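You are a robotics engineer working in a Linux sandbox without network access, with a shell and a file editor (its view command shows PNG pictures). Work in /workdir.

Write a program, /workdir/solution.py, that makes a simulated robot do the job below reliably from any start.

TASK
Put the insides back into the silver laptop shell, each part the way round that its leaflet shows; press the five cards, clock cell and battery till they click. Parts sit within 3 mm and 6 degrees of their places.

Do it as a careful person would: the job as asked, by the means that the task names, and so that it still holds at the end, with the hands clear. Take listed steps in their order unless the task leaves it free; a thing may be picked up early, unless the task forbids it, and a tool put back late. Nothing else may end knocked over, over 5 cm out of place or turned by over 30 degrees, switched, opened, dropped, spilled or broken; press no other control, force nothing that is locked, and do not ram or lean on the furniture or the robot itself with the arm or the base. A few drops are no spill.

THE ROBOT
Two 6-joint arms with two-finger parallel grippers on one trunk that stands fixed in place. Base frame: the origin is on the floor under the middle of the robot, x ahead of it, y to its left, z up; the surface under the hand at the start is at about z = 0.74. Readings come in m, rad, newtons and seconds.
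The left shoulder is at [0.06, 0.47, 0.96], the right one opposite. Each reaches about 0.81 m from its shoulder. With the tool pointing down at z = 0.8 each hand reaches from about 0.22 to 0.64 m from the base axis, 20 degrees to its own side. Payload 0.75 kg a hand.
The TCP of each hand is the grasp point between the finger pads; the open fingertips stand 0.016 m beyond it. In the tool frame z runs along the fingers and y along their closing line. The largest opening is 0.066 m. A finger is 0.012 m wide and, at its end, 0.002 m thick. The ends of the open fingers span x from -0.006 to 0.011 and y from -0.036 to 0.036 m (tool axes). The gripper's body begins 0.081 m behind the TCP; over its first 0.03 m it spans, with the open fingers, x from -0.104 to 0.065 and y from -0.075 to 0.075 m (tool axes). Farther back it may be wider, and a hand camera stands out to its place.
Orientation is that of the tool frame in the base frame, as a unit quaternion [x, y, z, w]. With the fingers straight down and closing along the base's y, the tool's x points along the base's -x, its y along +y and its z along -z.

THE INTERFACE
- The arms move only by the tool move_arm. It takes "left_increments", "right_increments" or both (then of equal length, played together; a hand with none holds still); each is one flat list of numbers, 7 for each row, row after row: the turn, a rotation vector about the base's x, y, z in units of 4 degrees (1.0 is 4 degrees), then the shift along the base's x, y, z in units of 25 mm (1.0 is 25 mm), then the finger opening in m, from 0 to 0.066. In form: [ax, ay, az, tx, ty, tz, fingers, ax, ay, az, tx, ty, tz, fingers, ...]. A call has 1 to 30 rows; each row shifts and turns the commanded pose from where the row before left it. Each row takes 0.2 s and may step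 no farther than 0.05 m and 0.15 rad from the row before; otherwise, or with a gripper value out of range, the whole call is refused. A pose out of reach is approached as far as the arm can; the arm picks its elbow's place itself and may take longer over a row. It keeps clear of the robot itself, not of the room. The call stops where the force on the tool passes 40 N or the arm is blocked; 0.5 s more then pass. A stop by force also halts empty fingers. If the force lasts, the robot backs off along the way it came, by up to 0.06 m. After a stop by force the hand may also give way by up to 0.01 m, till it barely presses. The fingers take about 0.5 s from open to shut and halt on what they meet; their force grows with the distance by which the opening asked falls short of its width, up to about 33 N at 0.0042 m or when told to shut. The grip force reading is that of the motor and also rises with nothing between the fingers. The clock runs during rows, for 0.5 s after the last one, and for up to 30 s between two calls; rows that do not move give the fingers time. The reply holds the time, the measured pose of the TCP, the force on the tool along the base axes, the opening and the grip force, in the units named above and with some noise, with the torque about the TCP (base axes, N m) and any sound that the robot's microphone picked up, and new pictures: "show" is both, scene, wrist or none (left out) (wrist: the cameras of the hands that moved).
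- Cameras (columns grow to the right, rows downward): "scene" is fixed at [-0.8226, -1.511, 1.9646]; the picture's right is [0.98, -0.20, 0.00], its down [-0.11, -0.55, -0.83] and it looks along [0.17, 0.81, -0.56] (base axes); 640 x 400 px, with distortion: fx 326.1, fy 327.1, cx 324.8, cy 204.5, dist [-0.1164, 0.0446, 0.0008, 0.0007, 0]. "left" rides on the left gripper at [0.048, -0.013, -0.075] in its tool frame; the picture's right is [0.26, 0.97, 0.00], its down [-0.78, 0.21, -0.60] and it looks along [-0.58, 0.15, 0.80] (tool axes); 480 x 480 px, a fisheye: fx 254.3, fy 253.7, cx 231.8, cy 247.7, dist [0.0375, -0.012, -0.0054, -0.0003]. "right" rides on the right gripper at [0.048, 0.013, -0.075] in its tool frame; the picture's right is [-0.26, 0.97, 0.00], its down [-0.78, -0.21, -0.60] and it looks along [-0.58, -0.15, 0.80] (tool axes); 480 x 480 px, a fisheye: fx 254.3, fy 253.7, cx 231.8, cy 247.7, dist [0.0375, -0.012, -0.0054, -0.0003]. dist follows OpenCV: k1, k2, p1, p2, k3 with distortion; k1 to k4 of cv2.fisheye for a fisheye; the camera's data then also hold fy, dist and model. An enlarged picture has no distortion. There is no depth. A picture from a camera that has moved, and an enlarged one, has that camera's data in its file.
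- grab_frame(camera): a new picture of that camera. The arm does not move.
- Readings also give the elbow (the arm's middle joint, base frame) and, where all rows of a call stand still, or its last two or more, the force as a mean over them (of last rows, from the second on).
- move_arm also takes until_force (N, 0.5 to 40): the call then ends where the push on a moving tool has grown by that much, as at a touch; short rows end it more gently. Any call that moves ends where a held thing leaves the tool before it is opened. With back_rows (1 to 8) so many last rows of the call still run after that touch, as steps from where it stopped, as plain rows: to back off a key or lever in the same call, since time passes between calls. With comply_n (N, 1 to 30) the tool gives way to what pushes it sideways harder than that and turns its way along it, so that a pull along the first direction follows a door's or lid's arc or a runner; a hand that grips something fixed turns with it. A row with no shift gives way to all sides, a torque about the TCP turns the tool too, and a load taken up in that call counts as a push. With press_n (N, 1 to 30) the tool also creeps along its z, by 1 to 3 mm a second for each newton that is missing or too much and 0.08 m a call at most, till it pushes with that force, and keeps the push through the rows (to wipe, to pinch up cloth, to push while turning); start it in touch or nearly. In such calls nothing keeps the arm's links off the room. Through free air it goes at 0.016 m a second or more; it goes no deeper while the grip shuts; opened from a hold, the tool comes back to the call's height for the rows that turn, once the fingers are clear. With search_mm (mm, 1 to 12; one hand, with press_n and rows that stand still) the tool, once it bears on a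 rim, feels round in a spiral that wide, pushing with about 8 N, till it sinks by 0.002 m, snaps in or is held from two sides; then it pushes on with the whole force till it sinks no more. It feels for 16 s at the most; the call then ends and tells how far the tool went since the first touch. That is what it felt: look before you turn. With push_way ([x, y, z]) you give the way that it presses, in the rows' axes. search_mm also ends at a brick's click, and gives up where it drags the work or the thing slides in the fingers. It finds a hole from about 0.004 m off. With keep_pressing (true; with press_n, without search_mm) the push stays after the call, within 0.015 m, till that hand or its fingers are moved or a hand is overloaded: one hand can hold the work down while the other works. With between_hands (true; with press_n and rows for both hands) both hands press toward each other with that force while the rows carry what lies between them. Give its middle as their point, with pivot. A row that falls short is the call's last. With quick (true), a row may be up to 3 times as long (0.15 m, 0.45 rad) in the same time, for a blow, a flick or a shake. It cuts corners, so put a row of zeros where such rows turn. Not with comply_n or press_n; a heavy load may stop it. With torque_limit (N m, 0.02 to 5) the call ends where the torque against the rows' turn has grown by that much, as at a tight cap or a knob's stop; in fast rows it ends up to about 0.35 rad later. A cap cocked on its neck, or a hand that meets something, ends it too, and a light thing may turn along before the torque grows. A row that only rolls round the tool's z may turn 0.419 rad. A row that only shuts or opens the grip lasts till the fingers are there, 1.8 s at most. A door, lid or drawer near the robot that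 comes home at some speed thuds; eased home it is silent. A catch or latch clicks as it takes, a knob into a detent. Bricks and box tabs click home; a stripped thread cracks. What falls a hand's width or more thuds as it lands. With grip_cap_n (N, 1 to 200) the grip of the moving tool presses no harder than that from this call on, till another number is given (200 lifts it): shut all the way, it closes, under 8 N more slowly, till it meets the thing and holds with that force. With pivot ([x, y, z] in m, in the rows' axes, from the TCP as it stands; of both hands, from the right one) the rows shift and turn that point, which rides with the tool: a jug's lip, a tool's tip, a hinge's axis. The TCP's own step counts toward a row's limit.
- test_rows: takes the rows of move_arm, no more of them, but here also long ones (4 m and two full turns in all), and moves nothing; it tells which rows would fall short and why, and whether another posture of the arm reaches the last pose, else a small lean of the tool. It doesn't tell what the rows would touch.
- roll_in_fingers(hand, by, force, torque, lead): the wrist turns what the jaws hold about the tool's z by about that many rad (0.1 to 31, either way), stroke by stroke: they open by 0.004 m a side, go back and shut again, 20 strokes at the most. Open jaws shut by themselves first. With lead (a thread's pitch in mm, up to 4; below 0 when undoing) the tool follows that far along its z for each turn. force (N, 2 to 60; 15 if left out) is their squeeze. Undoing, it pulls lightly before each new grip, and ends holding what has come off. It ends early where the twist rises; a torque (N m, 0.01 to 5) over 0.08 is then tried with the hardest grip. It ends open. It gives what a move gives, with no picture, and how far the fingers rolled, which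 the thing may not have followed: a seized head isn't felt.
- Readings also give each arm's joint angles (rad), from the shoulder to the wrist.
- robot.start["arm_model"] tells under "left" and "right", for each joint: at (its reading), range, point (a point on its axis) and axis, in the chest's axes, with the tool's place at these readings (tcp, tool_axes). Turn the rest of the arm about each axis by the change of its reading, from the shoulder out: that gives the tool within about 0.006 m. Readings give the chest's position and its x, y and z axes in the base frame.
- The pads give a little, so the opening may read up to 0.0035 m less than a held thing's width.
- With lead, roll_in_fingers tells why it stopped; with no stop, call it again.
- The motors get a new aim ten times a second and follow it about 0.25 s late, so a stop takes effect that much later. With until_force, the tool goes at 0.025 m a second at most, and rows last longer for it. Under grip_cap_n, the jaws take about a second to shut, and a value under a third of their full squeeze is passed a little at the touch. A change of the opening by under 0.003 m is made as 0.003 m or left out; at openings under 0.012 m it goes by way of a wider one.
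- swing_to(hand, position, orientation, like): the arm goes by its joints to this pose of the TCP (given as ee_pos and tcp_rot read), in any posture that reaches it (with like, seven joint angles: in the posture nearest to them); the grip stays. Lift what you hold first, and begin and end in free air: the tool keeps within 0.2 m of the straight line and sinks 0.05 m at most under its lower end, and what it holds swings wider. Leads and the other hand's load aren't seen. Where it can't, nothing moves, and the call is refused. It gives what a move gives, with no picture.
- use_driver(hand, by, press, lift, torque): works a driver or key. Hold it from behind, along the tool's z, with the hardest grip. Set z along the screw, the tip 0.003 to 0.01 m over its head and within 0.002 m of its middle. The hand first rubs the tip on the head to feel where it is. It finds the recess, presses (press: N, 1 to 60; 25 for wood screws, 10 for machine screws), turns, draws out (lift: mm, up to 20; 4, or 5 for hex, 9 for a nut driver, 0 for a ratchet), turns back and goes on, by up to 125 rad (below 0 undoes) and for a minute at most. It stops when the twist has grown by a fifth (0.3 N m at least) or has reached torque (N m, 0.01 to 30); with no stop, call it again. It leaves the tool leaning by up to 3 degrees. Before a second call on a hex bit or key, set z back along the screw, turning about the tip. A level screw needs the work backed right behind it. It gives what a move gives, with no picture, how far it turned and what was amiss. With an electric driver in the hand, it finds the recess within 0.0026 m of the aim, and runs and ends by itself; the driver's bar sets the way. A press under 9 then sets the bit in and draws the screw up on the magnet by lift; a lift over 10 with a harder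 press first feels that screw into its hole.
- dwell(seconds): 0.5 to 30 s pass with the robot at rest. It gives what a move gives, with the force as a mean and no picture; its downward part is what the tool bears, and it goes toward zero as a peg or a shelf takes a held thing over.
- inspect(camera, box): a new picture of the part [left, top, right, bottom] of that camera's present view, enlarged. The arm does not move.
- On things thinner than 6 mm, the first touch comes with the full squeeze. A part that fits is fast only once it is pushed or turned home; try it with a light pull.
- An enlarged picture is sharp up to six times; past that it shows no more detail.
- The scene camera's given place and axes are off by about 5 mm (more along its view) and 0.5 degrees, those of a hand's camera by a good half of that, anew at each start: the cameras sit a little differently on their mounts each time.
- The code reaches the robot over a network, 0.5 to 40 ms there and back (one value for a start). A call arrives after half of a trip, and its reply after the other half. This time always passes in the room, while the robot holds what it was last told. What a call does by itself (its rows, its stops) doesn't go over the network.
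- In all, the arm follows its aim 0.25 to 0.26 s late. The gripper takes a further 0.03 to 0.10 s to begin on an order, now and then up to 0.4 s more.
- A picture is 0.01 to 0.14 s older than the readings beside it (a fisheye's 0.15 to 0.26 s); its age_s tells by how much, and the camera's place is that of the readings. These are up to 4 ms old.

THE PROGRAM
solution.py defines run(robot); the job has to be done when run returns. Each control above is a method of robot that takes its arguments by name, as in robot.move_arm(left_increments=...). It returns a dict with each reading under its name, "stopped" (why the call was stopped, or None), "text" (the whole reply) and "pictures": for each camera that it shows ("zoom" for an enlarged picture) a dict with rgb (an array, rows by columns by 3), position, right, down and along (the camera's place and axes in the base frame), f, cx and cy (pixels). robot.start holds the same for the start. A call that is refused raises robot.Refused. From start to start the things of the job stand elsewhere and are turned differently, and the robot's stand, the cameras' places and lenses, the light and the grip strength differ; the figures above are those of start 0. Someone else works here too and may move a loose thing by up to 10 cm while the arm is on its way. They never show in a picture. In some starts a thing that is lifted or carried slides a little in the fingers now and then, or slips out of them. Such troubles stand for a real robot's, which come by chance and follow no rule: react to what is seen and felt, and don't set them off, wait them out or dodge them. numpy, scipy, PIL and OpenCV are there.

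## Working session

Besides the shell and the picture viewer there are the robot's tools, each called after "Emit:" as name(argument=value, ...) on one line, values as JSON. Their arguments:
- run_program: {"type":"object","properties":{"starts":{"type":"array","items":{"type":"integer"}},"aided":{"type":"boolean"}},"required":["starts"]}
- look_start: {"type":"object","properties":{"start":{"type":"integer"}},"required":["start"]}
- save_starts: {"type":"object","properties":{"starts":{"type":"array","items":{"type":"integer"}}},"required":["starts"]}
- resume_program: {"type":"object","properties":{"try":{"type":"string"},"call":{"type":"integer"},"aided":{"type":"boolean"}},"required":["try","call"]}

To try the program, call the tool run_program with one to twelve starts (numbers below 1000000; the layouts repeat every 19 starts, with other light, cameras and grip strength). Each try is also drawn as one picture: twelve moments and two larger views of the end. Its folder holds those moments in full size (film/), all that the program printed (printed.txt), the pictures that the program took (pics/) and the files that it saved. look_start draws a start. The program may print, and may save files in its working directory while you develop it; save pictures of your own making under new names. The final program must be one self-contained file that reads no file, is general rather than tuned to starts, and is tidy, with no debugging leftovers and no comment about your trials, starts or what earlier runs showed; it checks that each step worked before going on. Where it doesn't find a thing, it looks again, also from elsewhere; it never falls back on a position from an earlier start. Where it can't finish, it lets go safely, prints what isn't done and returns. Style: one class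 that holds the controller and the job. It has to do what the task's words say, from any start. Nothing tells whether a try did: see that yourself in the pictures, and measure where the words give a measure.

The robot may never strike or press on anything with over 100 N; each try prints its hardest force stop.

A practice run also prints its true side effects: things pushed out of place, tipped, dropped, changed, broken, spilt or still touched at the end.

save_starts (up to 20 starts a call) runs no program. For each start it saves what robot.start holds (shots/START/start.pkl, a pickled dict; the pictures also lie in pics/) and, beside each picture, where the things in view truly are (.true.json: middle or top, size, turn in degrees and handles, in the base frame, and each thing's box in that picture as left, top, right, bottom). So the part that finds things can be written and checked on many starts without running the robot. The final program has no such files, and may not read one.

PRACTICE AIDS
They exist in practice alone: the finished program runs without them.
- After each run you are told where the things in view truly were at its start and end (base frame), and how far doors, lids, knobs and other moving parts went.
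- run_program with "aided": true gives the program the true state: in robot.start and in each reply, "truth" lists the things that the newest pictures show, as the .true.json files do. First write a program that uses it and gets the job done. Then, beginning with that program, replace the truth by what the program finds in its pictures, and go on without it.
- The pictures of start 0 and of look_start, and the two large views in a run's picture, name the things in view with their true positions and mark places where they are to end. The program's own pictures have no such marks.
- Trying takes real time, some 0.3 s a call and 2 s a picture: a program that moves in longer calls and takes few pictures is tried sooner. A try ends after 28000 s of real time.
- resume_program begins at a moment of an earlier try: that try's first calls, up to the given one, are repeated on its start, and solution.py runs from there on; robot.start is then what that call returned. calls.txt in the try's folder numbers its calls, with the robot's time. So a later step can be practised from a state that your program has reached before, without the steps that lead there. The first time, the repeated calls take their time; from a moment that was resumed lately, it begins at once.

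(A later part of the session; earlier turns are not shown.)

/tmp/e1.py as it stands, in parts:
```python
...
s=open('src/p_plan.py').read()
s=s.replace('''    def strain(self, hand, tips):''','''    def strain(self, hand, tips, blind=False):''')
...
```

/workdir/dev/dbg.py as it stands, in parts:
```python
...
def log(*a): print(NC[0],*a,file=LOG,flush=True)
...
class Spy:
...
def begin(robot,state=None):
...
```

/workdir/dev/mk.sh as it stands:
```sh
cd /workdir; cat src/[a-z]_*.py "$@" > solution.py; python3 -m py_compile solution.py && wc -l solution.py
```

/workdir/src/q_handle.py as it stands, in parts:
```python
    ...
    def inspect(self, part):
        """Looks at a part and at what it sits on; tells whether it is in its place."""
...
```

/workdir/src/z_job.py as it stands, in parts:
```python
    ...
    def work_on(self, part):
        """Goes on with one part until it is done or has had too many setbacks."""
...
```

```bash
cd /workdir; cat src/r_plates.py src/z_job.py; cat dev/dbg.py dev/job.py dev/full1.py; cat dev/lg.sh dev/sub.py; ls runs | tail -40
```

```text
    # The caddy and the drive.

    def easiest(self, part, paths, costs, gap, margin):
        """Out of some paths for the fingertips, the easiest that an arm can follow without touching other things."""
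        totals = []
        for hand in HANDS:
            smooth = np.abs(np.diff(self.solve(hand, paths), axis=1)).max((1, 2)) < 1.2
            totals.append(np.where(smooth, self.strain(hand, paths).mean(1) + costs, np.inf))
        for index in np.argsort(totals, axis=None)[:np.isfinite(totals).sum()]:
            hand, choice = divmod(index, len(paths))
            if clearance(apply(paths[choice], gripper(gap)), self.things(part), margin).min() >= margin:
                return SimpleNamespace(hand=HANDS[hand], choice=choice, path=paths[choice], cost=totals[hand][choice], gap=gap)

    def floor_plan(self, part):
        """A function that tells how far points x + i y lie from other things, and one that tells how far from the mat's edge."""
        step, maps = .002, np.zeros((2, 900, 900), np.uint8)
        for thing in self.things(part):
            for solid in thing.solids:
                cv2.fillConvexPoly(maps[0], np.int32(np.rint((apply(thing.pose, level(solid, 0))[:, :2] + (0, .9)) / step)), 1)
        cv2.fillConvexPoly(maps[1], np.int32((self.mat + (0, .9)) / step), 1)
        maps = [cv2.distanceTransform(mask, cv2.DIST_L2, 5) * step for mask in (1 - maps[0], maps[1])]
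        return [lambda points, image=image: image[tuple(np.clip(np.rint(np.array([points.imag + .9, points.real]) / step), 0, 899).astype(int))]
                for image in maps]

    def berths(self, part):
        """Poses along the shell's rim where a plate can be tipped up, each with the easiest way to do that."""
        (length, _, _), (paths, costs), found = PLATES[part.kind], levers(part.kind, 15), []
        paths = np.concatenate([flat(-.006, 0, 0) @ paths[:, :1], paths], 1)
        for side, (out, along) in enumerate([(.185, .1225), (.1225, .185)] * 2):
            for across in np.arange(.004 - along, along - .004, .012):
                place, grip = (self.shell.pose @ flat(0, 0, 0, side * np.pi / 2) @ flat(-out - length / 2, y, 0)
                               for y in (across, np.clip(across, .028 - along, along - .028)))
                if clearance(apply(place, footprint(part.solids))[None], self.things(part, self.shell))[0] > .004:
                    way = self.easiest(part, grip @ paths, costs, WIDEST, 1.5 * MM)
                    if way:
                        way.place, way.grip, way.cost = place, grip, way.cost + 4 * max(0, abs(across) + .06 - along) / .06
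                        found.append(way)
        return found

    def pushing(self, part, side, places, heights):
        """The easiest way, if any, to push a plate toward a side, through poses that are turned to that side."""
        length, _, gap = halves(part.kind, side)
        rears = np.array([places[0] @ flat(-.005, 0, 0), *places]) @ flat(-length, 0, 0)
        for shut in (False, True)[:1 + (norm(rears[-1, :3, 3] - rears[0, :3, 3]) < .09)]:
            tips, costs = pushers(part.kind, heights, shut)
            way = self.easiest(part, rears @ tips[:, None], costs, 0 if shut else gap, .6 * MM)
            if way:
                way.places = places
                return way

    def next_push(self, part, berths):
        """The first of the fewest steady pushes that take a plate to a berth, from a search over places scattered on the mat."""
        room, inland = self.floor_plan(part)
        outline = np.concatenate([np.linspace(a, b, 8, endpoint=False) for a, b in pairwise(
            np.array([(1, 1), (-1, 1), (-1, -1), (1, -1), (1, 1)]) * PLATES[part.kind][:2] / 2 @ (1, 1j))])
        known = np.array([(complex(*place[:2, 3]), yaw_of(place)) for place in (part.pose, *(berth.place for berth in berths))])
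        random = np.random.default_rng(0).random((3, 90000))
        nodes = np.c_[.15 + .55 * random[0] + 1.4j * (random[1] - .5), 2 * np.pi * random[2]]
        edge = .3 * PLATES[part.kind][0]
        nodes = nodes[(room(nodes[:, :1] + np.exp(1j * nodes[:, 1:]) * outline).min(1) > .007) & (inland(nodes[:, 0]) > edge)]
        detour = np.abs(nodes[:, 0] - known[0, 0]) + np.abs(nodes[:, :1] - known[1:, 0]).min(1)
        nodes = np.vstack([known, nodes[np.argsort(detour * random[0, :len(nodes)] ** .3)[:2000]]])
        ends = np.array([berth.cost / 3 for berth in berths])
        remaining = np.r_[0, ends, 1 + (3 * np.abs(nodes[len(known):, :1] - known[1:, 0]) + ends).min(1)]

        tips = np.concatenate([pushers(part.kind, (4.5,), shut)[0] for shut in (False, True)])
        places = level_poses(nodes[:, 0], np.exp(1j * nodes[:, 1]), self.table)[:, None]
        able = np.array([np.hstack([self.allowed(hand, places @ flat(0, 0, 0, side * np.pi / 2) @ flat(-halves(part.kind, side)[0], 0, 0) @ tips)
                                    for hand in HANDS]) for side in range(4)])
        queue, firsts, waiting = [(0, 0, 0, 0)], [None] * len(nodes), np.ones(len(nodes), bool)
        while queue:
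            _, cost, here, before = heappop(queue)
            if not waiting[here]:
                continue
            way, angle = twist(nodes[before], nodes[here])
            side, across, _ = thrust(part.kind, way, angle)
            positions, headings = glide(nodes[before], way, angle, np.linspace(0, 1, int(abs(way) / .012) + 2))
            push = here and self.pushing(part, side, level_poses(positions, headings * 1j ** side, self.table) @ flat(0, across, 0), (4.5, 7))
            if push is None:
                continue
            firsts[here], waiting[here] = firsts[before] or push, False
            if 0 < here < len(known):
                return firsts[here]
            way, angle = twist(nodes[here], nodes)
            side, across, slip = thrust(part.kind, way, angle)
            totals = cost + 1 + 3 * np.abs(way) + .5 * slip ** 2
            near = np.flatnonzero((slip < 1) & (np.abs(way) < .2) & waiting)
            near = near[(able[side[near], here] & able[side[near], near]).any(1)]
            positions, headings = glide(nodes[here], way[near], angle[near], np.linspace(0, 1, 11))
            rooms = room(positions[..., None] + headings[..., None] * outline).min(2)
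            free = ((rooms >= np.minimum(np.linspace(rooms[:, 0], rooms[:, -1], 11).T - .002, .005)).all(1) & (rooms[:, 1:-2] > 0).all(1)
                    & (inland(positions) >= np.minimum(inland(positions[:, :1]), .9 * edge)).all(1))
            for index in near[free]:
                heappush(queue, (totals[index] + remaining[index], totals[index], index, here))

    def shove(self, part, way):
        hand, first, places = way.hand, way.path[0], way.places
        self.travel(hand, shifted(first, UP * .025), opening=way.gap, grip_cap_n=200)
        touch = self.hover(hand, shifted(first, UP * .012))
        if self.lower(hand, first, 0, -1, touch) > 3 * MM:
            self.withdraw(hand)
            raise RuntimeError('the fingers met something beside it')
        self.move(hand, *way.path[1:], pace=.007, push=.7 * places[len(places) // 2, :3, 0], free=False)
        self.withdraw(hand, -.004 * places[-1, :3, 0])
        self.update(part, places[-1] @ inverse(places[0]) @ part.pose)

    def withdraw(self, hand, back=(0, 0, 0)):
        tip = shifted(self.tip(hand), back)
        self.move(hand, shifted(tip, UP * .004), self.raised(hand, tip, tip[2, 3] + .03), pace=.006)

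    def stand_up(self, part, berth):
        """Presses a plate against the shell with one finger's pad and tips it up on to its foot."""
        hand, ahead = berth.hand, berth.place[:3, 0]
        path = berth.grip @ levers(part.kind, 2)[0][berth.choice]
        offset = (part.pose - berth.place)[:3, 3] * (1, 1, 0)
        path = flat(*(offset - ahead * (offset @ ahead))) @ path
        first = shifted(path[0], ahead * (offset @ ahead - .006))
        self.travel(hand, shifted(first, UP * .025), opening=WIDEST, grip_cap_n=200)
        self.lower(hand, first, 0, -1, self.hover(hand, shifted(first, UP * .012)))
        self.move(hand, path[0], pace=.003, push=2 * ahead, free=False, wait=2)
        miss = (self.tip(hand) - path[0])[:3, 3]
        if abs(miss @ ahead) > .007:
            self.withdraw(hand, -.004 * ahead)
            raise RuntimeError('it does not lie against the shell')
        angles = np.radians(np.arange(2, 91, 2))[:, None]
        along, onward = ahead * np.cos(angles) - UP * np.sin(angles), ahead * np.sin(angles) + UP * np.cos(angles)
        push = along * np.interp(angles, np.radians([0, 60, 80, 90]), [3.5, 6, 5, 2]) + onward * np.cos(angles)
        self.play(hand, [self.solve(hand, shifted(tip, miss * (1, 1, 0))) for tip in path[1:]], push=push, free=False, wait=2)
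        self.move(hand, shifted(self.tip(hand), UP * .012), pace=.002)
        self.withdraw(hand)
        kind, lying = part.kind, flat(*offset) @ berth.place
        part.lying = SimpleNamespace(kind=kind, solids=part.solids, home=part.home, pose=lying)
        part.kind = 'upright ' + kind
        part.solids = SHAPES[part.kind]
        part.home = part.home @ flat(-SHORT[kind], 0, 0) @ tipped(kind, SLANT) @ upright(kind)
        part.pose = shifted(lying, -ahead * (offset @ ahead + PLATES[kind][2])) @ tipped(kind, np.pi / 2) @ upright(kind)
        before = self.shell.pose
        self.follow_shell(part.pose[:3, 3] + .1 * ahead)
        part.pose = self.shell.pose @ inverse(before) @ part.pose

    def flatten(self, part, place):
        vars(part).update(vars(part.lying), pose=place, lying=None)

    def lay_down(self, hand):
        """With a plate's foot on the ground, lets its other end down on the lower finger and draws that out from under it."""
        hold, tip, gap = self.held[hand], self.tip(hand), .05
        part, kind = hold.part, hold.part.lying.kind
        place = tip @ hold.place @ inverse(upright(kind)) @ inverse(tipped(kind, SLANT))
        place = flat(*place[:2, 3], self.table + .004, yaw_of(place)) @ flat(min(SHORT[kind], .006), 0, 0)
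        paths, costs = [], []
        for side, lean, last in product(SIDES, (0, 15, -15, 30), np.arange(2, 22, 1.5)):
            axes = turn([0, SLANT - np.pi / 2, 0]) @ tool_axes(side * np.pi / 2, lean * DEG)
            under = turn([0, SLANT, 0]) @ (.013, 0, gap / 2)
            way = [pose(apply(tipped(kind, angle), (-PLATES[kind][0] / 2, 0, 0)) + under, axes) for angle in np.radians(np.linspace(26, last, 5))]
            paths.append(place @ np.array(way + [shifted(way[-1], (-out, 0, 0)) for out in (.008, .016, .024)]))
            costs.append(last / 3 + 4 * norm(turn_vector(paths[-1][0, :3, :3] @ tip[:3, :3].T)))
        costs = np.where(np.isfinite(self.strain(hand, np.array(paths)).sum(1)), costs, np.inf)
        room = [cost if np.isinf(cost) else cost + 5e3 * (.0015 - clearance(apply(path, gripper(gap)), self.things(), .0015).min())
                for cost, path in zip(costs, paths)]
        self.held[hand] = None
        self.flatten(part, place)
        self.play(hand, [], opening=gap, wait=3, grip_cap_n=200)
        self.move(hand, *paths[np.argmin(room)], pace=.004)
        self.withdraw(hand)

    def nudge(self, part):
        """Pushes a plate that lies on or near its place toward it, from the side where it stands out most."""
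        home, best = part.base.pose @ part.home, []
        for side in range(4):
            frame, (length, width, _) = flat(0, 0, 0, side * np.pi / 2), halves(part.kind, side)
            rear = apply(inverse(home @ frame) @ part.pose @ frame, [(-length, -width, 0), (-length, width, 0)])
            out, across, height = -length - rear[:, 0].min(), rear[:, 1].mean(), max(0, rear[:, 2].mean())
            best.append((min(out, .003) + height / 2, side, home @ frame @ [flat(x, across, height) for x in np.linspace(-out, .002, 5)]))
        way = self.pushing(part, *max(best)[1:], (3, 4, 5, 6, 7, 8))
        if not way:
            raise RuntimeError('the fingers have no room to push it home')
        self.shove(part, way)

    def coax(self, part):
        """One step for a plate that lies flat."""
        if np.all(np.abs(apply(inverse(self.shell.pose), part.pose[:3, 3])[:2]) < (.185, .1225)):
            self.nudge(part)
            self.inspect(part)
            return
        berths = self.berths(part)
        for berth in berths:
            miss = inverse(berth.place) @ part.pose
            if miss[0, 3] > -.015 and abs(miss[1, 3]) < .007 and abs(yaw_of(miss)) < 6 * DEG:
                return self.stand_up(part, berth)
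        way = berths and self.next_push(part, berths)
        return self.shove(part, way) if way else self.make_room(part)

    # The job.

    def done(self, part):
        return part.placed and (part.clicked or part.kind not in CLICKING)

    def let_go(self):
        """Puts down whatever is held, where it was taken from, and lifts the hands."""
        for hand in HANDS:
            with suppress(*self.troubles):
                if self.held[hand]:
                    self.put_down(hand, self.held[hand].part.pose)
            with suppress(*self.troubles):
                if self.held[hand]:
                    self.release(hand)
                elif self.tip(hand)[2, 3] < self.table + .04:
                    self.withdraw(hand)

    def recover(self, part):
        """After a setback: frees the hands and looks how things stand."""
        self.let_go()
        with suppress(*self.troubles):
            home = (part.base.pose @ part.home)[:3, 3]
            self.follow_shell((self.shell.pose[:3, 3] + 2 * home) / 3)
            if part.pose is not None and not part.lying and norm(part.pose[:2, 3] - home[:2]) < .008:
                self.inspect(part)

    def work_on(self, part):
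        """Goes on with one part until it is done or has had too many setbacks."""
        setbacks = 0
        for _ in range(24 if part.kind in PLATES else 9):
            try:
                if part.placed and setbacks != 2:
                    self.press(part)
                else:
                    part.trouble = 'it would not go into its place'
                    self.pair_off(part)
                    self.locate(part)
                    (self.coax if part.kind in PLATES else self.fetch)(part)
            except self.troubles as trouble:
                part.trouble, setbacks = str(trouble), setbacks + 1
                self.recover(part)
            if self.done(part) or setbacks > 3:
                return

    def review(self):
        """Looks again at the parts that are neither latched nor covered."""
        for part in self.parts:
            if part.placed and part.kind not in (*CLICKING, *sum(UNDER.values(), [])):
                part.trouble = 'it has not stayed in its place'
                with suppress(*self.troubles):
                    self.inspect(part)

    def assemble(self):
        self.calibrate()
        for _ in range(3):
            self.sweep()
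            for part in self.parts:
                if not self.done(part) and all(other.placed for other in self.parts if other.kind in UNDER.get(part.kind, [])):
                    if part.kind == 'caddy':
                        self.sweep()
                    self.work_on(part)
            self.review()
            if all(map(self.done, self.parts)):
                break

    def run(self):
        try:
            self.assemble()
        except self.troubles as trouble:
            print('The work broke off: %s.' % trouble)
        self.let_go()
        for hand in HANDS:
            with suppress(*self.troubles):
                self.travel(hand, PARKED[hand], opening=WIDEST)
        for part in self.parts:
            if not self.done(part):
                print('Not done: the %s (%s).' % (part.kind, part.trouble))


def run(robot):
    LaptopAssembler(robot).run()

import pickle,time,os,sys,traceback
np.set_printoptions(precision=1,suppress=True,linewidth=220)
LOG=open('log.txt','w');VIEWS=[];NC=[0];VERB=[0];LOC=[0];LAST=[0]
def log(*a): print(NC[0],*a,file=LOG,flush=True)
def pack(v):
    d=dict(vars(v));d.pop('plan',0);d['image']=(np.clip(np.exp(v.image[...,:3])-14+.5,0,255).astype(np.uint8),v.image[...,3]>.5);return d
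class Spy:
    def __init__(s,r): s.r=r;s.start=r.start;s.Refused=r.Refused;s.truth=[]
    def __getattr__(s,k):
        def f(**kw):
            NC[0]+=1;o=getattr(s.r,k)(**kw);s.truth=o.get('truth') or s.truth
            if o.get('stopped'): log('   STOPPED',o['stopped'])
            for l in o['text'].split('\n'):
                if l.strip() and not l.startswith(('clock','left_','right_','chest ','left joints','right joints','stopped','stops so')) and k not in('inspect','grab_frame'): log('   TEXT',l[:300])
            return o
        return f
def d6(d): return '[%.1f %.1f %.1f | %.1f %.1f %.1f]'%(*d[:3]*1e3,*d[3:]/DEG)
_fit=fit;QUIET=[0]
def fit(solids,guess,views,doubt,error=4*MM):
    f=LAST[0]=_fit(solids,guess,views,doubt,error)
    if not QUIET[0]:
        k=([k for k,s in SHAPES.items() if len(s)==len(solids) and s[0].high==solids[0].high and np.allclose(np.ptp(s[0].outline,axis=0),np.ptp(solids[0].outline,axis=0))]+['?'])[0]
        log('     fit',k,'q%.2f n%d'%(f.quality,f.count),d6(difference(inverse(guess)@f.pose,np.eye(4))),'z%.1f'%(f.pose[2,3]*1e3-740))
        pickle.dump((NC[0],k,[pack(v) for v in views],solids,guess,f.pose,doubt,error),open('fit%04d_%d.pkl'%(NC[0],len(VIEWS)),'wb'));VIEWS.append(0)
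    return f
def trace(a,name,show=None,quiet=False):
    f=getattr(a,name)
    def g(*x,**k):
        log(' >',name,*[getattr(v,'kind',v) for v in x if isinstance(v,str) or hasattr(v,'kind')]) if not show else 0
        QUIET[0]+=quiet
        try: r=f(*x,**k)
        except RuntimeError as e: log('  SETBACK in',name,e);raise
        finally: QUIET[0]-=quiet
        if show and show(r,*x): log('  ',name,show(r,*x))
        return r
    setattr(a,name,g)
def save(a,tag):
    pickle.dump(({k:v for k,v in vars(a).items() if k not in('robot','reading','troubles') and not callable(v)},NC[0]),open('state%04d.pkl'%NC[0],'wb'));log('STATE',tag,'t=%.0f cpu=%.0f'%(a.reading['clock'],time.process_time()))
def begin(robot,state=None):
    spy=Spy(robot)
    if state:
        d,n=pickle.load(open('/workdir/runs/'+state,'rb'));NC[0]=n
        a=LaptopAssembler(SimpleNamespace(Refused=robot.Refused,start=pickle.load(open('/workdir/shots/0/start.pkl','rb'))));vars(a).update(d);a.robot=spy;a.reading=robot.start
    else: a=LaptopAssembler(spy)
    for p in a.parts: p.solids=SHAPES[p.kind]
    for n in('calibrate','sweep','spot'): trace(a,n,quiet=True)
    for n in('pick','insert','put_down','stand_up','lay_down','nudge','review','follow_shell'): trace(a,n)
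    lo=a.locate
    def locate(p):
        save(a,p.kind);QUIET[0]+=p.kind not in('hinge','upright caddy','upright drive')
        try: lo(p)
        except RuntimeError as e: log('  SETBACK in locate',e);raise
        finally: QUIET[0]=0
        log('  at',d6(difference(p.pose,flat(0,0,.74))),*[(t['centre'],t['yaw'],t['tilt']) for t in spy.truth if p.kind.split()[-1] in t['name']])
    a.locate=locate
    trace(a,'shove',lambda r,p,w:'%s %.1f to %s'%(w.hand,norm((w.places[-1]-w.places[0])[:3,3])*1e3,d6(difference(p.pose,flat(0,0,.74)))))
    trace(a,'make_room')
    lg=a.let_go
    a.let_go=lambda:(log('LETGO',traceback.format_exc().strip().split('\n')[-1][:200]),lg())
    trace(a,'route',lambda r,p,*x:'%s c%.1f %s w%.0f tip%s lean%.0f %s'%(p.kind,r.cost,r.hand,r.width*1e3,r.tip[:3,3]*1e3,np.degrees(np.arcsin(r.tip[2,0])),'' if r.relay is None else 'RELAY %s %s'%(d6(difference(r.relay,flat(0,0,.74))),'TOW' if r.towed else 'ROUGH' if r.rough else '')))
    trace(a,'pinch',lambda r,h,p:'gap %.1f F %.1f'%(r*1e3,a.reading[h+'_finger_force']))
    trace(a,'lower',lambda r,h,g,*x:'h %.1f miss %s bear %.1f/%.1f'%(r*1e3,a.steering(h,g)[0]*1e3,a.bearing(h),x[-1]))
    st=a.steering;last=[0]
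    def steering(h,g):
        r=st(h,g)
        if VERB[0] and last[0]!=NC[0]: last[0]=NC[0];log('       .',r[0]*1e3,'%.1f'%a.bearing(h))
        return r
    a.steering=steering
    trace(a,'hop',lambda r,h,g,*x:'miss %s'%(a.steering(h,g)[0]*1e3))
    trace(a,'press',lambda r,p:'%s %s'%(p.kind,p.clicked))
    trace(a,'inspect',lambda r,p:'%s %s %s'%(p.kind,r,d6(difference(LAST[0].pose,np.eye(4)))+d6(difference(inverse(p.base.pose@p.home)@p.pose,np.eye(4)))))
    trace(a,'register',lambda r,*x:LOC.__setitem__(0,r) or '')
    return a
def report(a):
    save(a,'end');print('t=%.0f'%a.reading['clock'],'NOT DONE:',[(p.kind,p.trouble) for p in a.parts if not a.done(p)])
def job(a,parts):
    for p in parts:
        if p.kind=='caddy' and FRESH[0]: a.sweep()
        if not a.done(p): a.work_on(p)
    report(a)
FRESH=[1]
def run(robot):
    a=begin(robot);a.run();report(a)
# condensed log
grep -v -e '  fit ' -e '   lower' -e '   hop' -e ' > pick' -e ' > insert' -e '> spot' -e pinch -e STATE -e follow_shell -e 'put_down' -e 'heard: snap' -e 'SETBACK' "/workdir/runs/$1/log.txt" | grep -v -P 'route \S+ c[0-4]\.\d .*lean\S+ $' | awk '{k=$0; sub(/^[0-9]+/,"",k); gsub(/[0-9]/,"",k); if(k!=l || $0!~/TEXT/) print; l=k}' | cut -c1-${2:-130}
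def sub(p,*pairs):
    s=open(p).read()
    for a,b in zip(pairs[::2],pairs[1::2]):
        assert a in s,(p,a)
        s=s.replace(a,b)
    open(p,'w').write(s)
025_start3
026_start3
027_start3
028_start3
029_start3
030_start3
031_start3
032_start0
032_start1
032_start2
032_start4
032_start5
032_start6
032_start7
032_start8
033_start3
034_start10
034_start11
034_start12
034_start9
035_start9
036_start9
037_start9
038_start3
038_start9
039_start3
040_start9
041_start9
042_start9
043_start3
044_start9
045_start3
046_start3
046_start9
047_start10
048_start0
048_start1
048_start5
048_start7
049_start7
```

```bash
cd /workdir; awk '$1>=1195 && $1<=1335' runs/048_start7/log.txt | grep -v '  fit ' | cut -c1-170; ls runs/048_start7/state1[23]*; sed -n 1245,1325p runs/048_start7/calls.txt | cut -c1-110 | head -90
```

```text
1195    lower h 4.9 miss [-0.3 -1.3 -4.9 -0.1] bear 3.0/2.5
1202    inspect battery True [-0.6 -0.0 1.6 | -0.2 -0.3 0.0][-0.6 -0.0 0.0 | 0.0 -0.0 0.0]
1208    TEXT heard: snap
1209    press battery True
1214 STATE hinge t=2149 cpu=215
1216   at [645.5 471.8 -0.6 | -0.1 -0.1 58.5] ([0.65, 0.466, 0.766], -122.0, 0) ([0.626, 0.322, 0.766], 2.0, 0)
1216    route hinge c0.6 left w6 tip[12.  -0.3 26. ] lean12 
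1216  > pick hinge
1223    lower h -0.2 miss [ 0.4 -0.1  0.2  1.7] bear 2.3/4.7
1224    pinch gap 5.1 F 15.0
1226    route hinge c0.2 left w6 tip[11.9 -1.5 25.5] lean13 
1226  > insert left
1245    lower h 1.0 miss [-0.7  0.2 -1.   1.3] bear 4.9/4.5
1250    inspect hinge True [0.0 -0.5 -0.3 | 0.3 -0.2 -0.9][-0.0 -0.5 -0.0 | 0.0 0.0 -0.8]
1250 STATE hinge t=2209 cpu=217
1252   at [622.6 327.5 -0.4 | 0.2 0.3 2.0] ([0.626, 0.322, 0.766], 2.0, 0)
1252    route hinge c4.3 left w12 tip[12.3 -0.  26. ] lean12 RELAY [240.0 15.3 -0.1 | -0.0 0.0 -0.2] 
1252  > pick hinge
1258    lower h -0.5 miss [-0.6  0.4  0.5  0.3] bear 2.4/5.0
1259    pinch gap 11.2 F 14.2
1261    route hinge c3.8 left w12 tip[14.8 -0.1 25.1] lean9 RELAY [240.0 15.3 -0.1 | -0.0 0.0 -0.2] 
1261  > put_down left
1270    lower h -10.0 miss [ -6.  -10.6  10.  -16.9] bear 4.4/14.4
1273 STATE hinge t=2248 cpu=222
1277  > spot hinge
1279   at [248.8 33.1 -0.2 | 0.3 0.2 7.2] ([0.25, 0.031, 0.766], 7.0, 0)
1279    route hinge c0.5 right w6 tip[12.   0.1 25.5] lean6 
1279  > pick hinge
1287    lower h -2.2 miss [ 0.8 -0.2  2.2 -2.6] bear 2.3/5.1
1288    hop miss [ 0.1  0.2 -0.5 -1.3]
1290    lower h 0.3 miss [ 0.   0.3 -0.3  1.8] bear 2.3/5.1
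1291    pinch gap 5.1 F 15.3
1293    route hinge c0.3 right w6 tip[12.2 -0.4 24.8] lean6 
1293  > insert right
1309    lower h 1.6 miss [-1.2 -0.7 -1.6  0.6] bear 6.7/5.7
1314    inspect hinge True [-0.5 0.4 -0.2 | 0.5 0.3 0.1][-0.5 0.4 0.0 | -0.0 0.0 0.1]
1314  > review
1316    inspect jack True [0.2 0.6 1.0 | 0.5 0.3 -0.1][0.2 0.6 -0.0 | 0.0 0.0 -0.1]
1322    inspect pipe True [1.2 -1.3 -1.5 | 0.6 0.7 0.0][1.1 -1.2 -0.0 | 0.0 0.0 0.1]
1324    inspect port True [0.3 0.5 0.2 | -0.5 0.3 -0.0][0.3 0.5 0.0 | 0.0 -0.0 -0.0]
1326    inspect reader True [0.4 0.0 -0.7 | -0.5 0.1 -0.1][0.4 0.0 0.0 | -0.0 -0.0 -0.1]
1328    inspect caddy True [0.2 -0.3 0.4 | -1.1 0.2 -0.1][0.2 -0.3 0.0 | 0.0 -0.0 -0.1]
1330    inspect drive True [-0.2 0.1 -1.0 | 0.1 -0.2 -0.0][-0.2 0.1 0.0 | 0.0 0.0 -0.0]
1332    inspect speaker True [-0.4 -0.3 1.5 | 0.5 0.2 -0.2][-0.4 -0.3 0.0 | -0.0 -0.0 -0.2]
1335    inspect speaker True [0.5 -0.0 1.6 | 0.1 -0.3 0.1][0.5 -0.0 0.0 | 0.0 0.0 0.1]
runs/048_start7/state1214.pkl
runs/048_start7/state1250.pkl
runs/048_start7/state1273.pkl
runs/048_start7/state1379.pkl
1245 2202.9 s move_arm
1246 2204.0 s move_arm
1247 2205.3 s move_arm
1248 2206.5 s move_arm
1249 2208.8 s move_arm
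1250 2208.8 s inspect
1251 2212.2 s move_arm
1252 2212.2 s inspect
1253 2218.4 s move_arm
1254 2218.4 s inspect
1255 2220.2 s move_arm
1256 2221.3 s move_arm
1257 2222.4 s move_arm
1258 2223.6 s move_arm
1259 2225.1 s move_arm
1260 2226.6 s move_arm
1261 2226.6 s inspect
1262 2234.3 s move_arm
1263 2236.4 s move_arm
1264 2237.5 s move_arm
1265 2238.7 s move_arm
1266 2239.8 s move_arm
1267 2240.9 s move_arm
1268 2242.0 s move_arm
1269 2243.1 s move_arm
1270 2244.2 s move_arm
1271 2245.3 s move_arm
1272 2246.7 s move_arm
1273 2248.0 s move_arm
1274 2252.3 s move_arm
1275 2252.3 s inspect
1276 2255.8 s move_arm
1277 2255.8 s inspect
1278 2258.8 s move_arm
1279 2258.8 s inspect
1280 2263.1 s move_arm
1281 2269.1 s move_arm
1282 2269.1 s inspect
1283 2270.9 s move_arm
1284 2272.0 s move_arm
1285 2273.1 s move_arm
1286 2274.2 s move_arm
1287 2275.3 s move_arm
1288 2277.1 s move_arm
1289 2278.2 s move_arm
1290 2279.3 s move_arm
1291 2281.3 s move_arm
1292 2282.9 s move_arm
1293 2282.9 s inspect
1294 2289.7 s move_arm
1295 2293.8 s move_arm
1296 2293.8 s inspect
1297 2294.0 s inspect
1298 2296.1 s move_arm
1299 2297.2 s move_arm
1300 2298.3 s move_arm
1301 2299.4 s move_arm
1302 2300.5 s move_arm
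1303 2301.6 s move_arm
1304 2302.8 s move_arm
1305 2303.9 s move_arm
1306 2305.0 s move_arm
1307 2306.1 s move_arm
1308 2307.2 s move_arm
1309 2308.3 s move_arm
1310 2309.4 s move_arm
1311 2310.8 s move_arm
1312 2311.9 s move_arm
1313 2314.2 s move_arm
1314 2314.2 s inspect
1315 2317.5 s move_arm
1316 2317.6 s inspect
1317 2324.2 s move_arm
1318 2327.0 s move_arm
1319 2330.3 s move_arm
1320 2330.3 s inspect
1321 2334.5 s move_arm
1322 2334.5 s inspect
1323 2338.2 s move_arm
1324 2338.2 s inspect
1325 2341.3 s move_arm
```

```bash
cd /workdir; cat > dev/t32.py <<'E'
class Spy2(Spy):
    def __getattr__(s,k):
        f=Spy.__getattr__(s,k)
        def g(**kw):
            o=f(**kw)
            if k=='move_arm':
                t=s.r.grab_frame(camera='scene')
                h=[(x['centre'],x['yaw'],x['tilt']) for x in t['truth'] if 'hinge' in x['name']]
                hand='left' if 'left_increments' in kw else 'right'
                log('   H',hand,len(kw[hand+'_increments'])//7,np.array(o[hand+'_ee_pos'])*1e3,o[hand+'_ft_force'],h)
            return o
        return g
def run(robot):
    a=begin(robot,'048_start7/state1250.pkl')
    a.robot.__class__=Spy2
    a.work_on(a.parts[-1])
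    for p in a.parts:
        if p.kind in('jack','pipe'): a.inspect(p)
E
bash dev/mk.sh dev/dbg.py dev/job.py dev/t32.py
```

```text
1871 solution.py
```

Emit:
resume_program(try="048_start7", call=1250, aided=true)

```text
start 7: the program ran to its end; ended at 2329 s after 337 calls; force stops 3, the hardest at 48 N; side effects: rig scrap was pushed out of place; picture: runs/050_start7/film.png
truly, at the start (base frame, m): silver laptop shell middle [0.392, 0.04, 0.749], turned -90.0 degrees; blue main board middle [0.297, 0.33, 0.748], turned -96.0 degrees; black blower middle [0.275, 0.501, 0.745], turned 60.0 degrees; disk caddy middle [0.383, 0.509, 0.745], turned 6.0 degrees; slim disc drive middle [0.275, -0.223, 0.747], turned 1.0 degrees; card reader middle [0.348, -0.382, 0.744], turned -30.0 degrees; small port board middle [0.332, -0.456, 0.744], turned -95.0 degrees; yellow charging jack middle [0.268, -0.429, 0.747], turned 93.0 degrees; small speaker middle [0.708, 0.312, 0.746], turned 66.0 degrees; small speaker middle [0.625, -0.225, 0.746], turned -72.0 degrees; right lid hinge middle [0.626, 0.322, 0.766], turned 2.0 degrees; copper heat pipe middle [0.516, 0.317, 0.746], turned -72.0 degrees; dual core chip middle [0.531, -0.408, 0.755], turned 0.0 degrees; long battery block middle [0.592, -0.043, 0.749], turned 109.0 degrees; memory card middle [0.531, -0.212, 0.754], turned -90.0 degrees; memory card middle [0.531, -0.277, 0.754], turned 90.0 degrees
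truly, at the end (base frame, m): silver laptop shell middle [0.392, 0.04, 0.749], turned -90.0 degrees; blue main board middle [0.367, 0.062, 0.756], turned -90.0 degrees; black blower middle [0.423, 0.168, 0.749], turned -89.0 degrees; disk caddy middle [0.338, 0.415, 0.745], turned -52.0 degrees; slim disc drive middle [0.275, -0.223, 0.747], turned 1.0 degrees; card reader middle [0.348, -0.382, 0.744], turned -30.0 degrees; small port board middle [0.332, -0.456, 0.744], turned -95.0 degrees; yellow charging jack middle [0.284, -0.096, 0.751], turned -90.0 degrees; small speaker middle [0.708, 0.312, 0.746], turned 66.0 degrees; right lid hinge middle [0.488, -0.121, 0.776], turned -90.0 degrees; copper heat pipe middle [0.425, 0.151, 0.752], turned -90.0 degrees; dual core chip middle [0.424, 0.098, 0.753], turned -90.0 degrees; long battery block middle [0.592, -0.043, 0.749], turned 109.0 degrees; memory card middle [0.401, -0.085, 0.745], turned -142.0 degrees; storage card middle [0.535, -0.34, 0.754], turned -90.0 degrees; radio card middle [0.439, -0.212, 0.754], turned -90.0 degrees
```

```bash
cd /workdir; ls runs | tail -3; cat runs/050_start7/printed.txt | tail -20; grep -v '  fit ' runs/050_start7/log.txt | cut -c1-220 | head -120
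```

```text
048_start7
049_start7
050_start7
1250 STATE hinge t=2064 cpu=1
1251    TEXT left hand out of reach, approached as far as the arm can: row 10 (row 10: the arm is stretched; short by 0.005 m and 0.017 rad)
1251    H left 30 [ 328.7 1095.3  925. ] [-3.1, -9.6, 1.3] [([0.65, 0.466, 0.766], -122.0, 0), ([0.626, 0.322, 0.766], 2.0, 0)]
1252    H left 20 [449.7 817.2 883.8] [1.6, 1.3, 3.1] [([0.65, 0.466, 0.766], -122.0, 0), ([0.626, 0.322, 0.766], 2.0, 0)]
1254    H left 30 [ 429.3  458.5 1012.2] [-1.6, 0.1, -4.3] [([0.65, 0.466, 0.766], -122.0, 0), ([0.626, 0.322, 0.766], 2.0, 0)]
1255    H left 4 [ 433.9  426.  1024.8] [-4.9, 0.5, -2.5] [([0.65, 0.466, 0.766], -122.0, 0), ([0.626, 0.322, 0.766], 2.0, 0)]
1256  > spot hinge
1257    H left 15 [549.1 332.3 807.3] [-2.5, 0.7, 1.7] [([0.65, 0.466, 0.766], -122.0, 0), ([0.626, 0.322, 0.766], 2.0, 0)]
1258   at [622.8 326.9 -0.6 | -0.7 -0.8 2.2] ([0.626, 0.322, 0.766], 2.0, 0)
1258    route hinge c4.3 left w6 tip[12.  -0.3 26. ] lean12 RELAY [239.9 -14.7 -0.1 | -0.0 0.0 89.8] 
1258  > pick hinge
1259    H left 30 [604.1 340.1 839. ] [-14.7, 1.3, 0.0] [([0.626, 0.322, 0.766], 2.0, 0)]
1260    H left 11 [619.  339.6 808.9] [1.1, 0.1, 2.6] [([0.626, 0.322, 0.766], 2.0, 0)]
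1262    H left 8 [630.3 336.9 795.1] [-18.0, 4.0, 2.3] [([0.632, 0.322, 0.768], -6.0, 7)]
1263    H left 3 [633.7 329.1 787.7] [-17.8, 2.9, 2.0] [([0.638, 0.322, 0.77], -8.0, 16)]
1264    H left 3 [637.5 328.4 785.8] [-8.3, 1.5, 3.0] [([0.641, 0.322, 0.77], -8.0, 22)]
1265    H left 3 [637.5 328.4 783.1] [-7.4, 1.2, 2.4] [([0.642, 0.322, 0.771], -8.0, 24)]
1266    H left 3 [638.6 329.2 782.8] [2.6, 0.2, 2.1] [([0.644, 0.321, 0.771], -8.0, 26)]
1267    H left 3 [637.2 329.4 779.3] [9.1, -1.0, 0.8] [([0.644, 0.321, 0.771], -8.0, 26)]
1267    lower h -3.0 miss [ 0.1 -0.1  3.   1.1] bear 1.1/5.9
1268    H left 6 [635.4 329.6 780.9] [-5.9, 1.7, 2.8] [([0.641, 0.322, 0.77], -8.0, 21)]
1268    hop miss [ 2.1 -0.4  1.4  3.4]
1268    lower h -1.4 miss [ 2.1 -0.4  1.4  3.4] bear 0.7/5.9
1269    H left 1 [635.4 329.5 780.9] [-13.9, 3.3, 2.0] [([0.635, 0.323, 0.768], -8.0, 9)]
1269    pinch gap 0.0 F 15.0
1270    H left 2 [635.4 329.3 781. ] [-14.3, 2.9, 1.4] [([0.641, 0.322, 0.77], -8.0, 21)]
1271    H left 4 [634.6 329.5 785.8] [-1.7, 0.2, -4.3] [([0.639, 0.322, 0.77], -8.0, 18)]
1272    H left 3 [635.3 329.4 811.8] [-0.4, 0.9, -4.3] [([0.65, 0.466, 0.766], -122.0, 0), ([0.63, 0.323, 0.766], -8.0, 0)]
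1272   SETBACK in pick the fingers missed it
1272 LETGO RuntimeError: the fingers missed it
1272  > follow_shell
1273    TEXT right hand out of reach, approached as far as the arm can: row 1 (row 1: joint 5 at its end (1 is at the shoulder); short by 0.004 m and 0.052 rad)
1273    H right 30 [ 154.3 -391.4 1053.1] [0.0, 4.7, -1.8] [([0.65, 0.466, 0.766], -122.0, 0), ([0.63, 0.323, 0.766], -8.0, 0)]
1274    H right 7 [ 224.5 -296.7 1002.2] [-1.3, -4.9, -0.3] [([0.65, 0.466, 0.766], -122.0, 0), ([0.63, 0.323, 0.766], -8.0, 0)]
1275   SETBACK in register the shell is not where it was
1276    H left 17 [ 396.    68.7 1076.7] [-11.4, 12.0, -6.7] [([0.63, 0.323, 0.766], -8.0, 0)]
1277 STATE hinge t=2117 cpu=5
1278    H left 18 [637.9 361.7 810. ] [-2.9, -0.3, 1.8] [([0.63, 0.323, 0.766], -8.0, 0)]
1279   at [627.5 328.8 -0.5 | 0.1 0.1 -7.7] ([0.63, 0.323, 0.766], -8.0, 0)
1279    route hinge c4.8 left w12 tip[12.4  0.  26.5] lean-18 RELAY [239.9 12.7 -0.1 | -0.0 0.0 0.3] 
1279  > pick hinge
1280    H left 16 [640.5 319.5 808.9] [-7.2, 1.7, 2.2] [([0.63, 0.323, 0.766], -8.0, 0)]
1282    H left 4 [642.5 318.6 806.2] [8.4, -2.5, 0.0] [([0.63, 0.323, 0.766], -8.0, 0)]
1283    H left 3 [642.7 320.6 802.1] [2.3, -1.7, 3.1] [([0.63, 0.323, 0.766], -8.0, 0)]
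1283    lower h 17.2 miss [ -3.3   1.4 -17.2   0. ] bear 3.0/2.2
1284    H left 1 [641.2 321.6 799.7] [-4.8, 0.6, 2.3] [([0.631, 0.323, 0.766], -8.0, 1)]
1284    pinch gap 11.2 F 13.2
1285    H left 5 [638.7 321.8 810.4] [5.6, -1.6, -5.9] [([0.628, 0.324, 0.777], -8.0, 1)]
1286    route hinge c3.8 left w12 tip[14.   0.3 41.4] lean-18 RELAY [239.9 12.7 -0.1 | -0.0 0.0 0.3] 
1286  > put_down left
1287    H right 27 [ 276.7 -552.4  992.6] [-5.0, 2.7, -1.9] [([0.65, 0.466, 0.766], -122.0, 0), ([0.629, 0.324, 0.779], -8.0, 0)]
1288    H left 25 [246.    7.6 810.2] [0.4, -2.2, 2.8] [([0.65, 0.466, 0.766], -122.0, 0), ([0.239, 0.011, 0.778], 0.0, 1)]
1289    H left 4 [248.7   9.  801.1] [-1.9, 5.0, 2.9] [([0.65, 0.466, 0.766], -122.0, 0), ([0.242, 0.012, 0.769], 0.0, 1)]
1290    H left 3 [249.5   6.4 800.2] [0.5, -1.9, 2.3] [([0.65, 0.466, 0.766], -122.0, 0), ([0.243, 0.009, 0.768], 0.0, 1)]
1291    H left 3 [249.1   7.  799. ] [0.4, 0.3, 2.4] [([0.65, 0.466, 0.766], -122.0, 0), ([0.242, 0.01, 0.767], 0.0, 1)]
1292    H left 3 [248.2   7.4 798.7] [0.4, -1.9, 1.4] [([0.65, 0.466, 0.766], -122.0, 0), ([0.241, 0.01, 0.767], 0.0, 1)]
1293    H left 3 [248.6  10.  798.2] [-2.0, 5.2, 2.3] [([0.65, 0.466, 0.766], -122.0, 0), ([0.242, 0.013, 0.766], 0.0, 1)]
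1294    H left 3 [248.8   9.8 798.2] [-1.7, 5.0, 3.6] [([0.65, 0.466, 0.766], -122.0, 0), ([0.242, 0.013, 0.766], 0.0, 1)]
1295    H left 3 [249.5   7.8 798.2] [0.0, 2.2, 3.5] [([0.65, 0.466, 0.766], -122.0, 0), ([0.243, 0.011, 0.766], 0.0, 1)]
1296    H left 3 [249.5   7.7 798.2] [-1.3, 1.7, 2.9] [([0.65, 0.466, 0.766], -122.0, 0), ([0.242, 0.011, 0.766], 0.0, 1)]
1297    H left 3 [249.5   7.5 798.1] [-0.9, 2.7, 4.8] [([0.65, 0.466, 0.766], -122.0, 0), ([0.242, 0.01, 0.766], 0.0, 1)]
1298    H left 3 [249.2   7.4 798. ] [-1.2, 4.2, 6.5] [([0.65, 0.466, 0.766], -122.0, 0), ([0.242, 0.01, 0.766], 0.0, 0)]
1298    lower h 0.5 miss [-0.4  0.8 -0.5 -2.7] bear 6.6/4.9
1299    H left 2 [248.2   8.6 794.7] [-1.9, 5.2, 1.8] [([0.65, 0.466, 0.766], -122.0, 0), ([0.242, 0.01, 0.766], 0.0, 0)]
1300    H left 4 [247.9   8.8 798.6] [0.2, -1.2, -5.5] [([0.65, 0.466, 0.766], -122.0, 0), ([0.242, 0.01, 0.766], 0.0, 0)]
1301    H left 3 [248.3   9.7 826. ] [-0.7, 0.7, -5.2] [([0.65, 0.466, 0.766], -122.0, 0), ([0.242, 0.01, 0.766], 0.0, 0)]
1301 STATE hinge t=2162 cpu=10
1302    H left 16 [261.6  34.6 818.4] [-1.4, -2.8, 3.6] [([0.65, 0.466, 0.766], -122.0, 0), ([0.242, 0.01, 0.766], 0.0, 0)]
1303   at [240.8 12.7 -0.3 | 0.1 0.4 0.4] ([0.65, 0.466, 0.766], -122.0, 0) ([0.242, 0.01, 0.766], 0.0, 0)
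1303    route hinge c0.5 right w6 tip[12.   0.1 25.5] lean-6 
1303  > pick hinge
1304    H left 15 [306.1 464.1 944.1] [-1.9, -1.4, -5.3] [([0.65, 0.466, 0.766], -122.0, 0), ([0.242, 0.01, 0.766], 0.0, 0)]
1305    H right 22 [245.7  -7.1 824.8] [-0.2, 0.2, 3.3] [([0.65, 0.466, 0.766], -122.0, 0), ([0.242, 0.01, 0.766], 0.0, 0)]
1307    H right 12 [252.5   7.2 802.3] [0.4, 1.5, 3.4] [([0.65, 0.466, 0.766], -122.0, 0), ([0.242, 0.01, 0.766], 0.0, 0)]
1308    H right 3 [253.6  12.  790.1] [0.8, 1.1, 3.2] [([0.65, 0.466, 0.766], -122.0, 0), ([0.242, 0.01, 0.766], 0.0, 0)]
1309    H right 3 [253.3  11.5 783.3] [-0.3, -1.1, 2.6] [([0.65, 0.466, 0.766], -122.0, 0), ([0.242, 0.01, 0.766], 0.0, 0)]
1310    H right 3 [252.6  14.3 781.6] [0.0, -0.3, 2.8] [([0.65, 0.466, 0.766], -122.0, 0), ([0.242, 0.01, 0.766], 0.0, 0)]
1311    H right 3 [252.7  13.4 780.4] [-1.1, -0.3, 2.3] [([0.65, 0.466, 0.766], -122.0, 0), ([0.242, 0.01, 0.766], 0.0, 0)]
1311    lower h 0.1 miss [ 0.9  0.3 -0.1  1.5] bear 2.6/5.2
1312    H right 1 [252.9  12.8 779.3] [0.6, 0.2, 3.7] [([0.65, 0.466, 0.766], -122.0, 0), ([0.242, 0.01, 0.766], 0.0, 0)]
1312    pinch gap 5.1 F 14.8
1313    H right 5 [252.6  10.3 796.4] [1.4, 1.6, -5.0] [([0.65, 0.466, 0.766], -122.0, 0), ([0.241, 0.007, 0.783], 0.0, 1)]
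1314    route hinge c0.3 right w6 tip[12.1 -0.2 23.8] lean-5 
1314  > insert right
1315    H right 26 [ 488.3 -132.3  815. ] [-6.7, -5.9, 1.1] [([0.65, 0.466, 0.766], -122.0, 0), ([0.487, -0.123, 0.8], -90.0, 1)]
1318    H right 7 [ 489.8 -130.4  798.2] [1.8, 0.9, 2.2] [([0.65, 0.466, 0.766], -122.0, 0), ([0.489, -0.121, 0.783], -90.0, 1)]
1319    H right 3 [ 489.5 -130.   795.9] [1.9, 1.9, 2.4] [([0.65, 0.466, 0.766], -122.0, 0), ([0.488, -0.121, 0.781], -90.0, 1)]
1320    H right 3 [ 488.7 -130.2  794.7] [-3.5, -3.3, 2.2] [([0.65, 0.466, 0.766], -122.0, 0), ([0.488, -0.121, 0.78], -90.0, 1)]
1321    H right 3 [ 488.3 -130.7  793.5] [-3.2, -4.4, 1.8] [([0.65, 0.466, 0.766], -122.0, 0), ([0.487, -0.122, 0.779], -90.0, 0)]
1322    H right 3 [ 489.3 -129.7  792.6] [0.8, -0.7, 2.8] [([0.65, 0.466, 0.766], -122.0, 0), ([0.488, -0.121, 0.778], -90.0, 1)]
1323    H right 3 [ 489.3 -129.6  792.4] [-1.6, -0.9, 1.4] [([0.65, 0.466, 0.766], -122.0, 0), ([0.488, -0.121, 0.778], -90.0, 1)]
1324    H right 3 [ 489.3 -129.7  791. ] [-5.2, -4.3, 3.1] [([0.65, 0.466, 0.766], -122.0, 0), ([0.488, -0.121, 0.776], -90.0, 1)]
1325    H right 3 [ 489.4 -129.6  790.9] [-1.5, -1.4, 5.2] [([0.65, 0.466, 0.766], -122.0, 0), ([0.488, -0.121, 0.776], -90.0, 1)]
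1326    H right 3 [ 489.5 -129.5  790.8] [-3.0, -2.2, 5.5] [([0.65, 0.466, 0.766], -122.0, 0), ([0.488, -0.121, 0.776], -90.0, 0)]
1326    lower h 2.6 miss [ 0.1 -0.5 -2.6 -1.4] bear 5.5/4.7
1327    H right 6 [ 489.1 -130.2  791.3] [-1.4, -1.5, 1.7] [([0.65, 0.466, 0.766], -122.0, 0), ([0.488, -0.122, 0.776], -90.0, 0)]
1327    hop miss [ 0.2  0.7 -2.9  1. ]
1328    H right 3 [ 489.1 -130.2  791.2] [-4.0, -4.8, 1.3] [([0.65, 0.466, 0.766], -122.0, 0), ([0.488, -0.121, 0.776], -90.0, 0)]
1329    H right 3 [ 489.3 -129.4  791.1] [1.0, 1.0, 1.9] [([0.65, 0.466, 0.766], -122.0, 0), ([0.488, -0.121, 0.776], -90.0, 0)]
1330    H right 3 [ 489.3 -129.4  791. ] [-0.3, 0.3, 3.0] [([0.65, 0.466, 0.766], -122.0, 0), ([0.488, -0.121, 0.776], -90.0, 0)]
1331    H right 3 [ 489.4 -129.4  790.9] [-4.8, -3.0, 4.1] [([0.65, 0.466, 0.766], -122.0, 0), ([0.488, -0.121, 0.776], -90.0, 0)]
1332    H right 3 [ 489.5 -129.3  790.9] [-1.1, -0.9, 5.6] [([0.65, 0.466, 0.766], -122.0, 0), ([0.488, -0.121, 0.776], -90.0, 0)]
1332    lower h 2.6 miss [-0.2 -0.4 -2.6 -3.1] bear 5.3/4.7
1333    H right 6 [ 489.2 -130.2  790.9] [0.5, 0.4, 2.2] [([0.65, 0.466, 0.766], -122.0, 0), ([0.488, -0.121, 0.776], -90.0, 0)]
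1333    hop miss [ 0.3 -0.  -2.5  5. ]
1334    H right 3 [ 489.2 -130.2  790.9] [-5.1, -5.4, 2.7] [([0.65, 0.466, 0.766], -122.0, 0), ([0.488, -0.121, 0.776], -90.0, 0)]
1335    H right 3 [ 489.3 -130.2  790.9] [-5.6, -6.1, 4.1] [([0.65, 0.466, 0.766], -122.0, 0), ([0.488, -0.121, 0.776], -90.0, 0)]
1336    H right 3 [ 489.4 -130.1  790.9] [-6.6, -6.5, 3.7] [([0.65, 0.466, 0.766], -122.0, 0), ([0.488, -0.121, 0.776], -90.0, 0)]
1337    H right 3 [ 489.5 -130.1  790.9] [-7.8, -6.6, 5.6] [([0.65, 0.466, 0.766], -122.0, 0), ([0.488, -0.121, 0.776], -90.0, 0)]
1337    lower h 2.5 miss [-0.   0.  -2.5  3.1] bear 5.3/4.7
1338    H right 6 [ 489.8 -129.4  790.9] [0.7, 0.5, 3.1] [([0.65, 0.466, 0.766], -122.0, 0), ([0.489, -0.121, 0.776], -89.0, 0)]
1338    hop miss [ -0.    0.1  -2.5 -10.8]
1339    H right 3 [ 489.8 -129.3  790.8] [2.7, 1.4, 3.9] [([0.65, 0.466, 0.766], -122.0, 0), ([0.489, -0.121, 0.776], -89.0, 0)]
1340    H right 3 [ 489.8 -129.3  790.8] [1.2, -0.2, 5.7] [([0.65, 0.466, 0.766], -122.0, 0), ([0.489, -0.121, 0.776], -89.0, 0)]
1340    lower h 2.4 miss [-0.2 -0.  -2.4 -6.8] bear 5.8/4.7
1341    H right 6 [ 488.5 -130.1  791.6] [-1.0, -1.8, 2.2] [([0.65, 0.466, 0.766], -122.0, 0), ([0.487, -0.121, 0.777], -90.0, 0)]
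1341    hop miss [ 0.6  0.2 -3.2  4.8]
1342    H right 3 [ 488.4 -129.8  791.5] [-5.3, -4.3, 2.3] [([0.65, 0.466, 0.766], -122.0, 0), ([0.487, -0.121, 0.777], -90.0, 0)]
1343    H right 3 [ 488.5 -129.8  791.4] [-4.3, -4.9, 2.0] [([0.65, 0.466, 0.766], -122.0, 0), ([0.487, -0.121, 0.776], -90.0, 0)]
1344    H right 3 [ 489.6 -129.4  791. ] [-3.0, -3.2, 1.8] [([0.65, 0.466, 0.766], -122.0, 0), ([0.488, -0.121, 0.776], -90.0, 0)]
```

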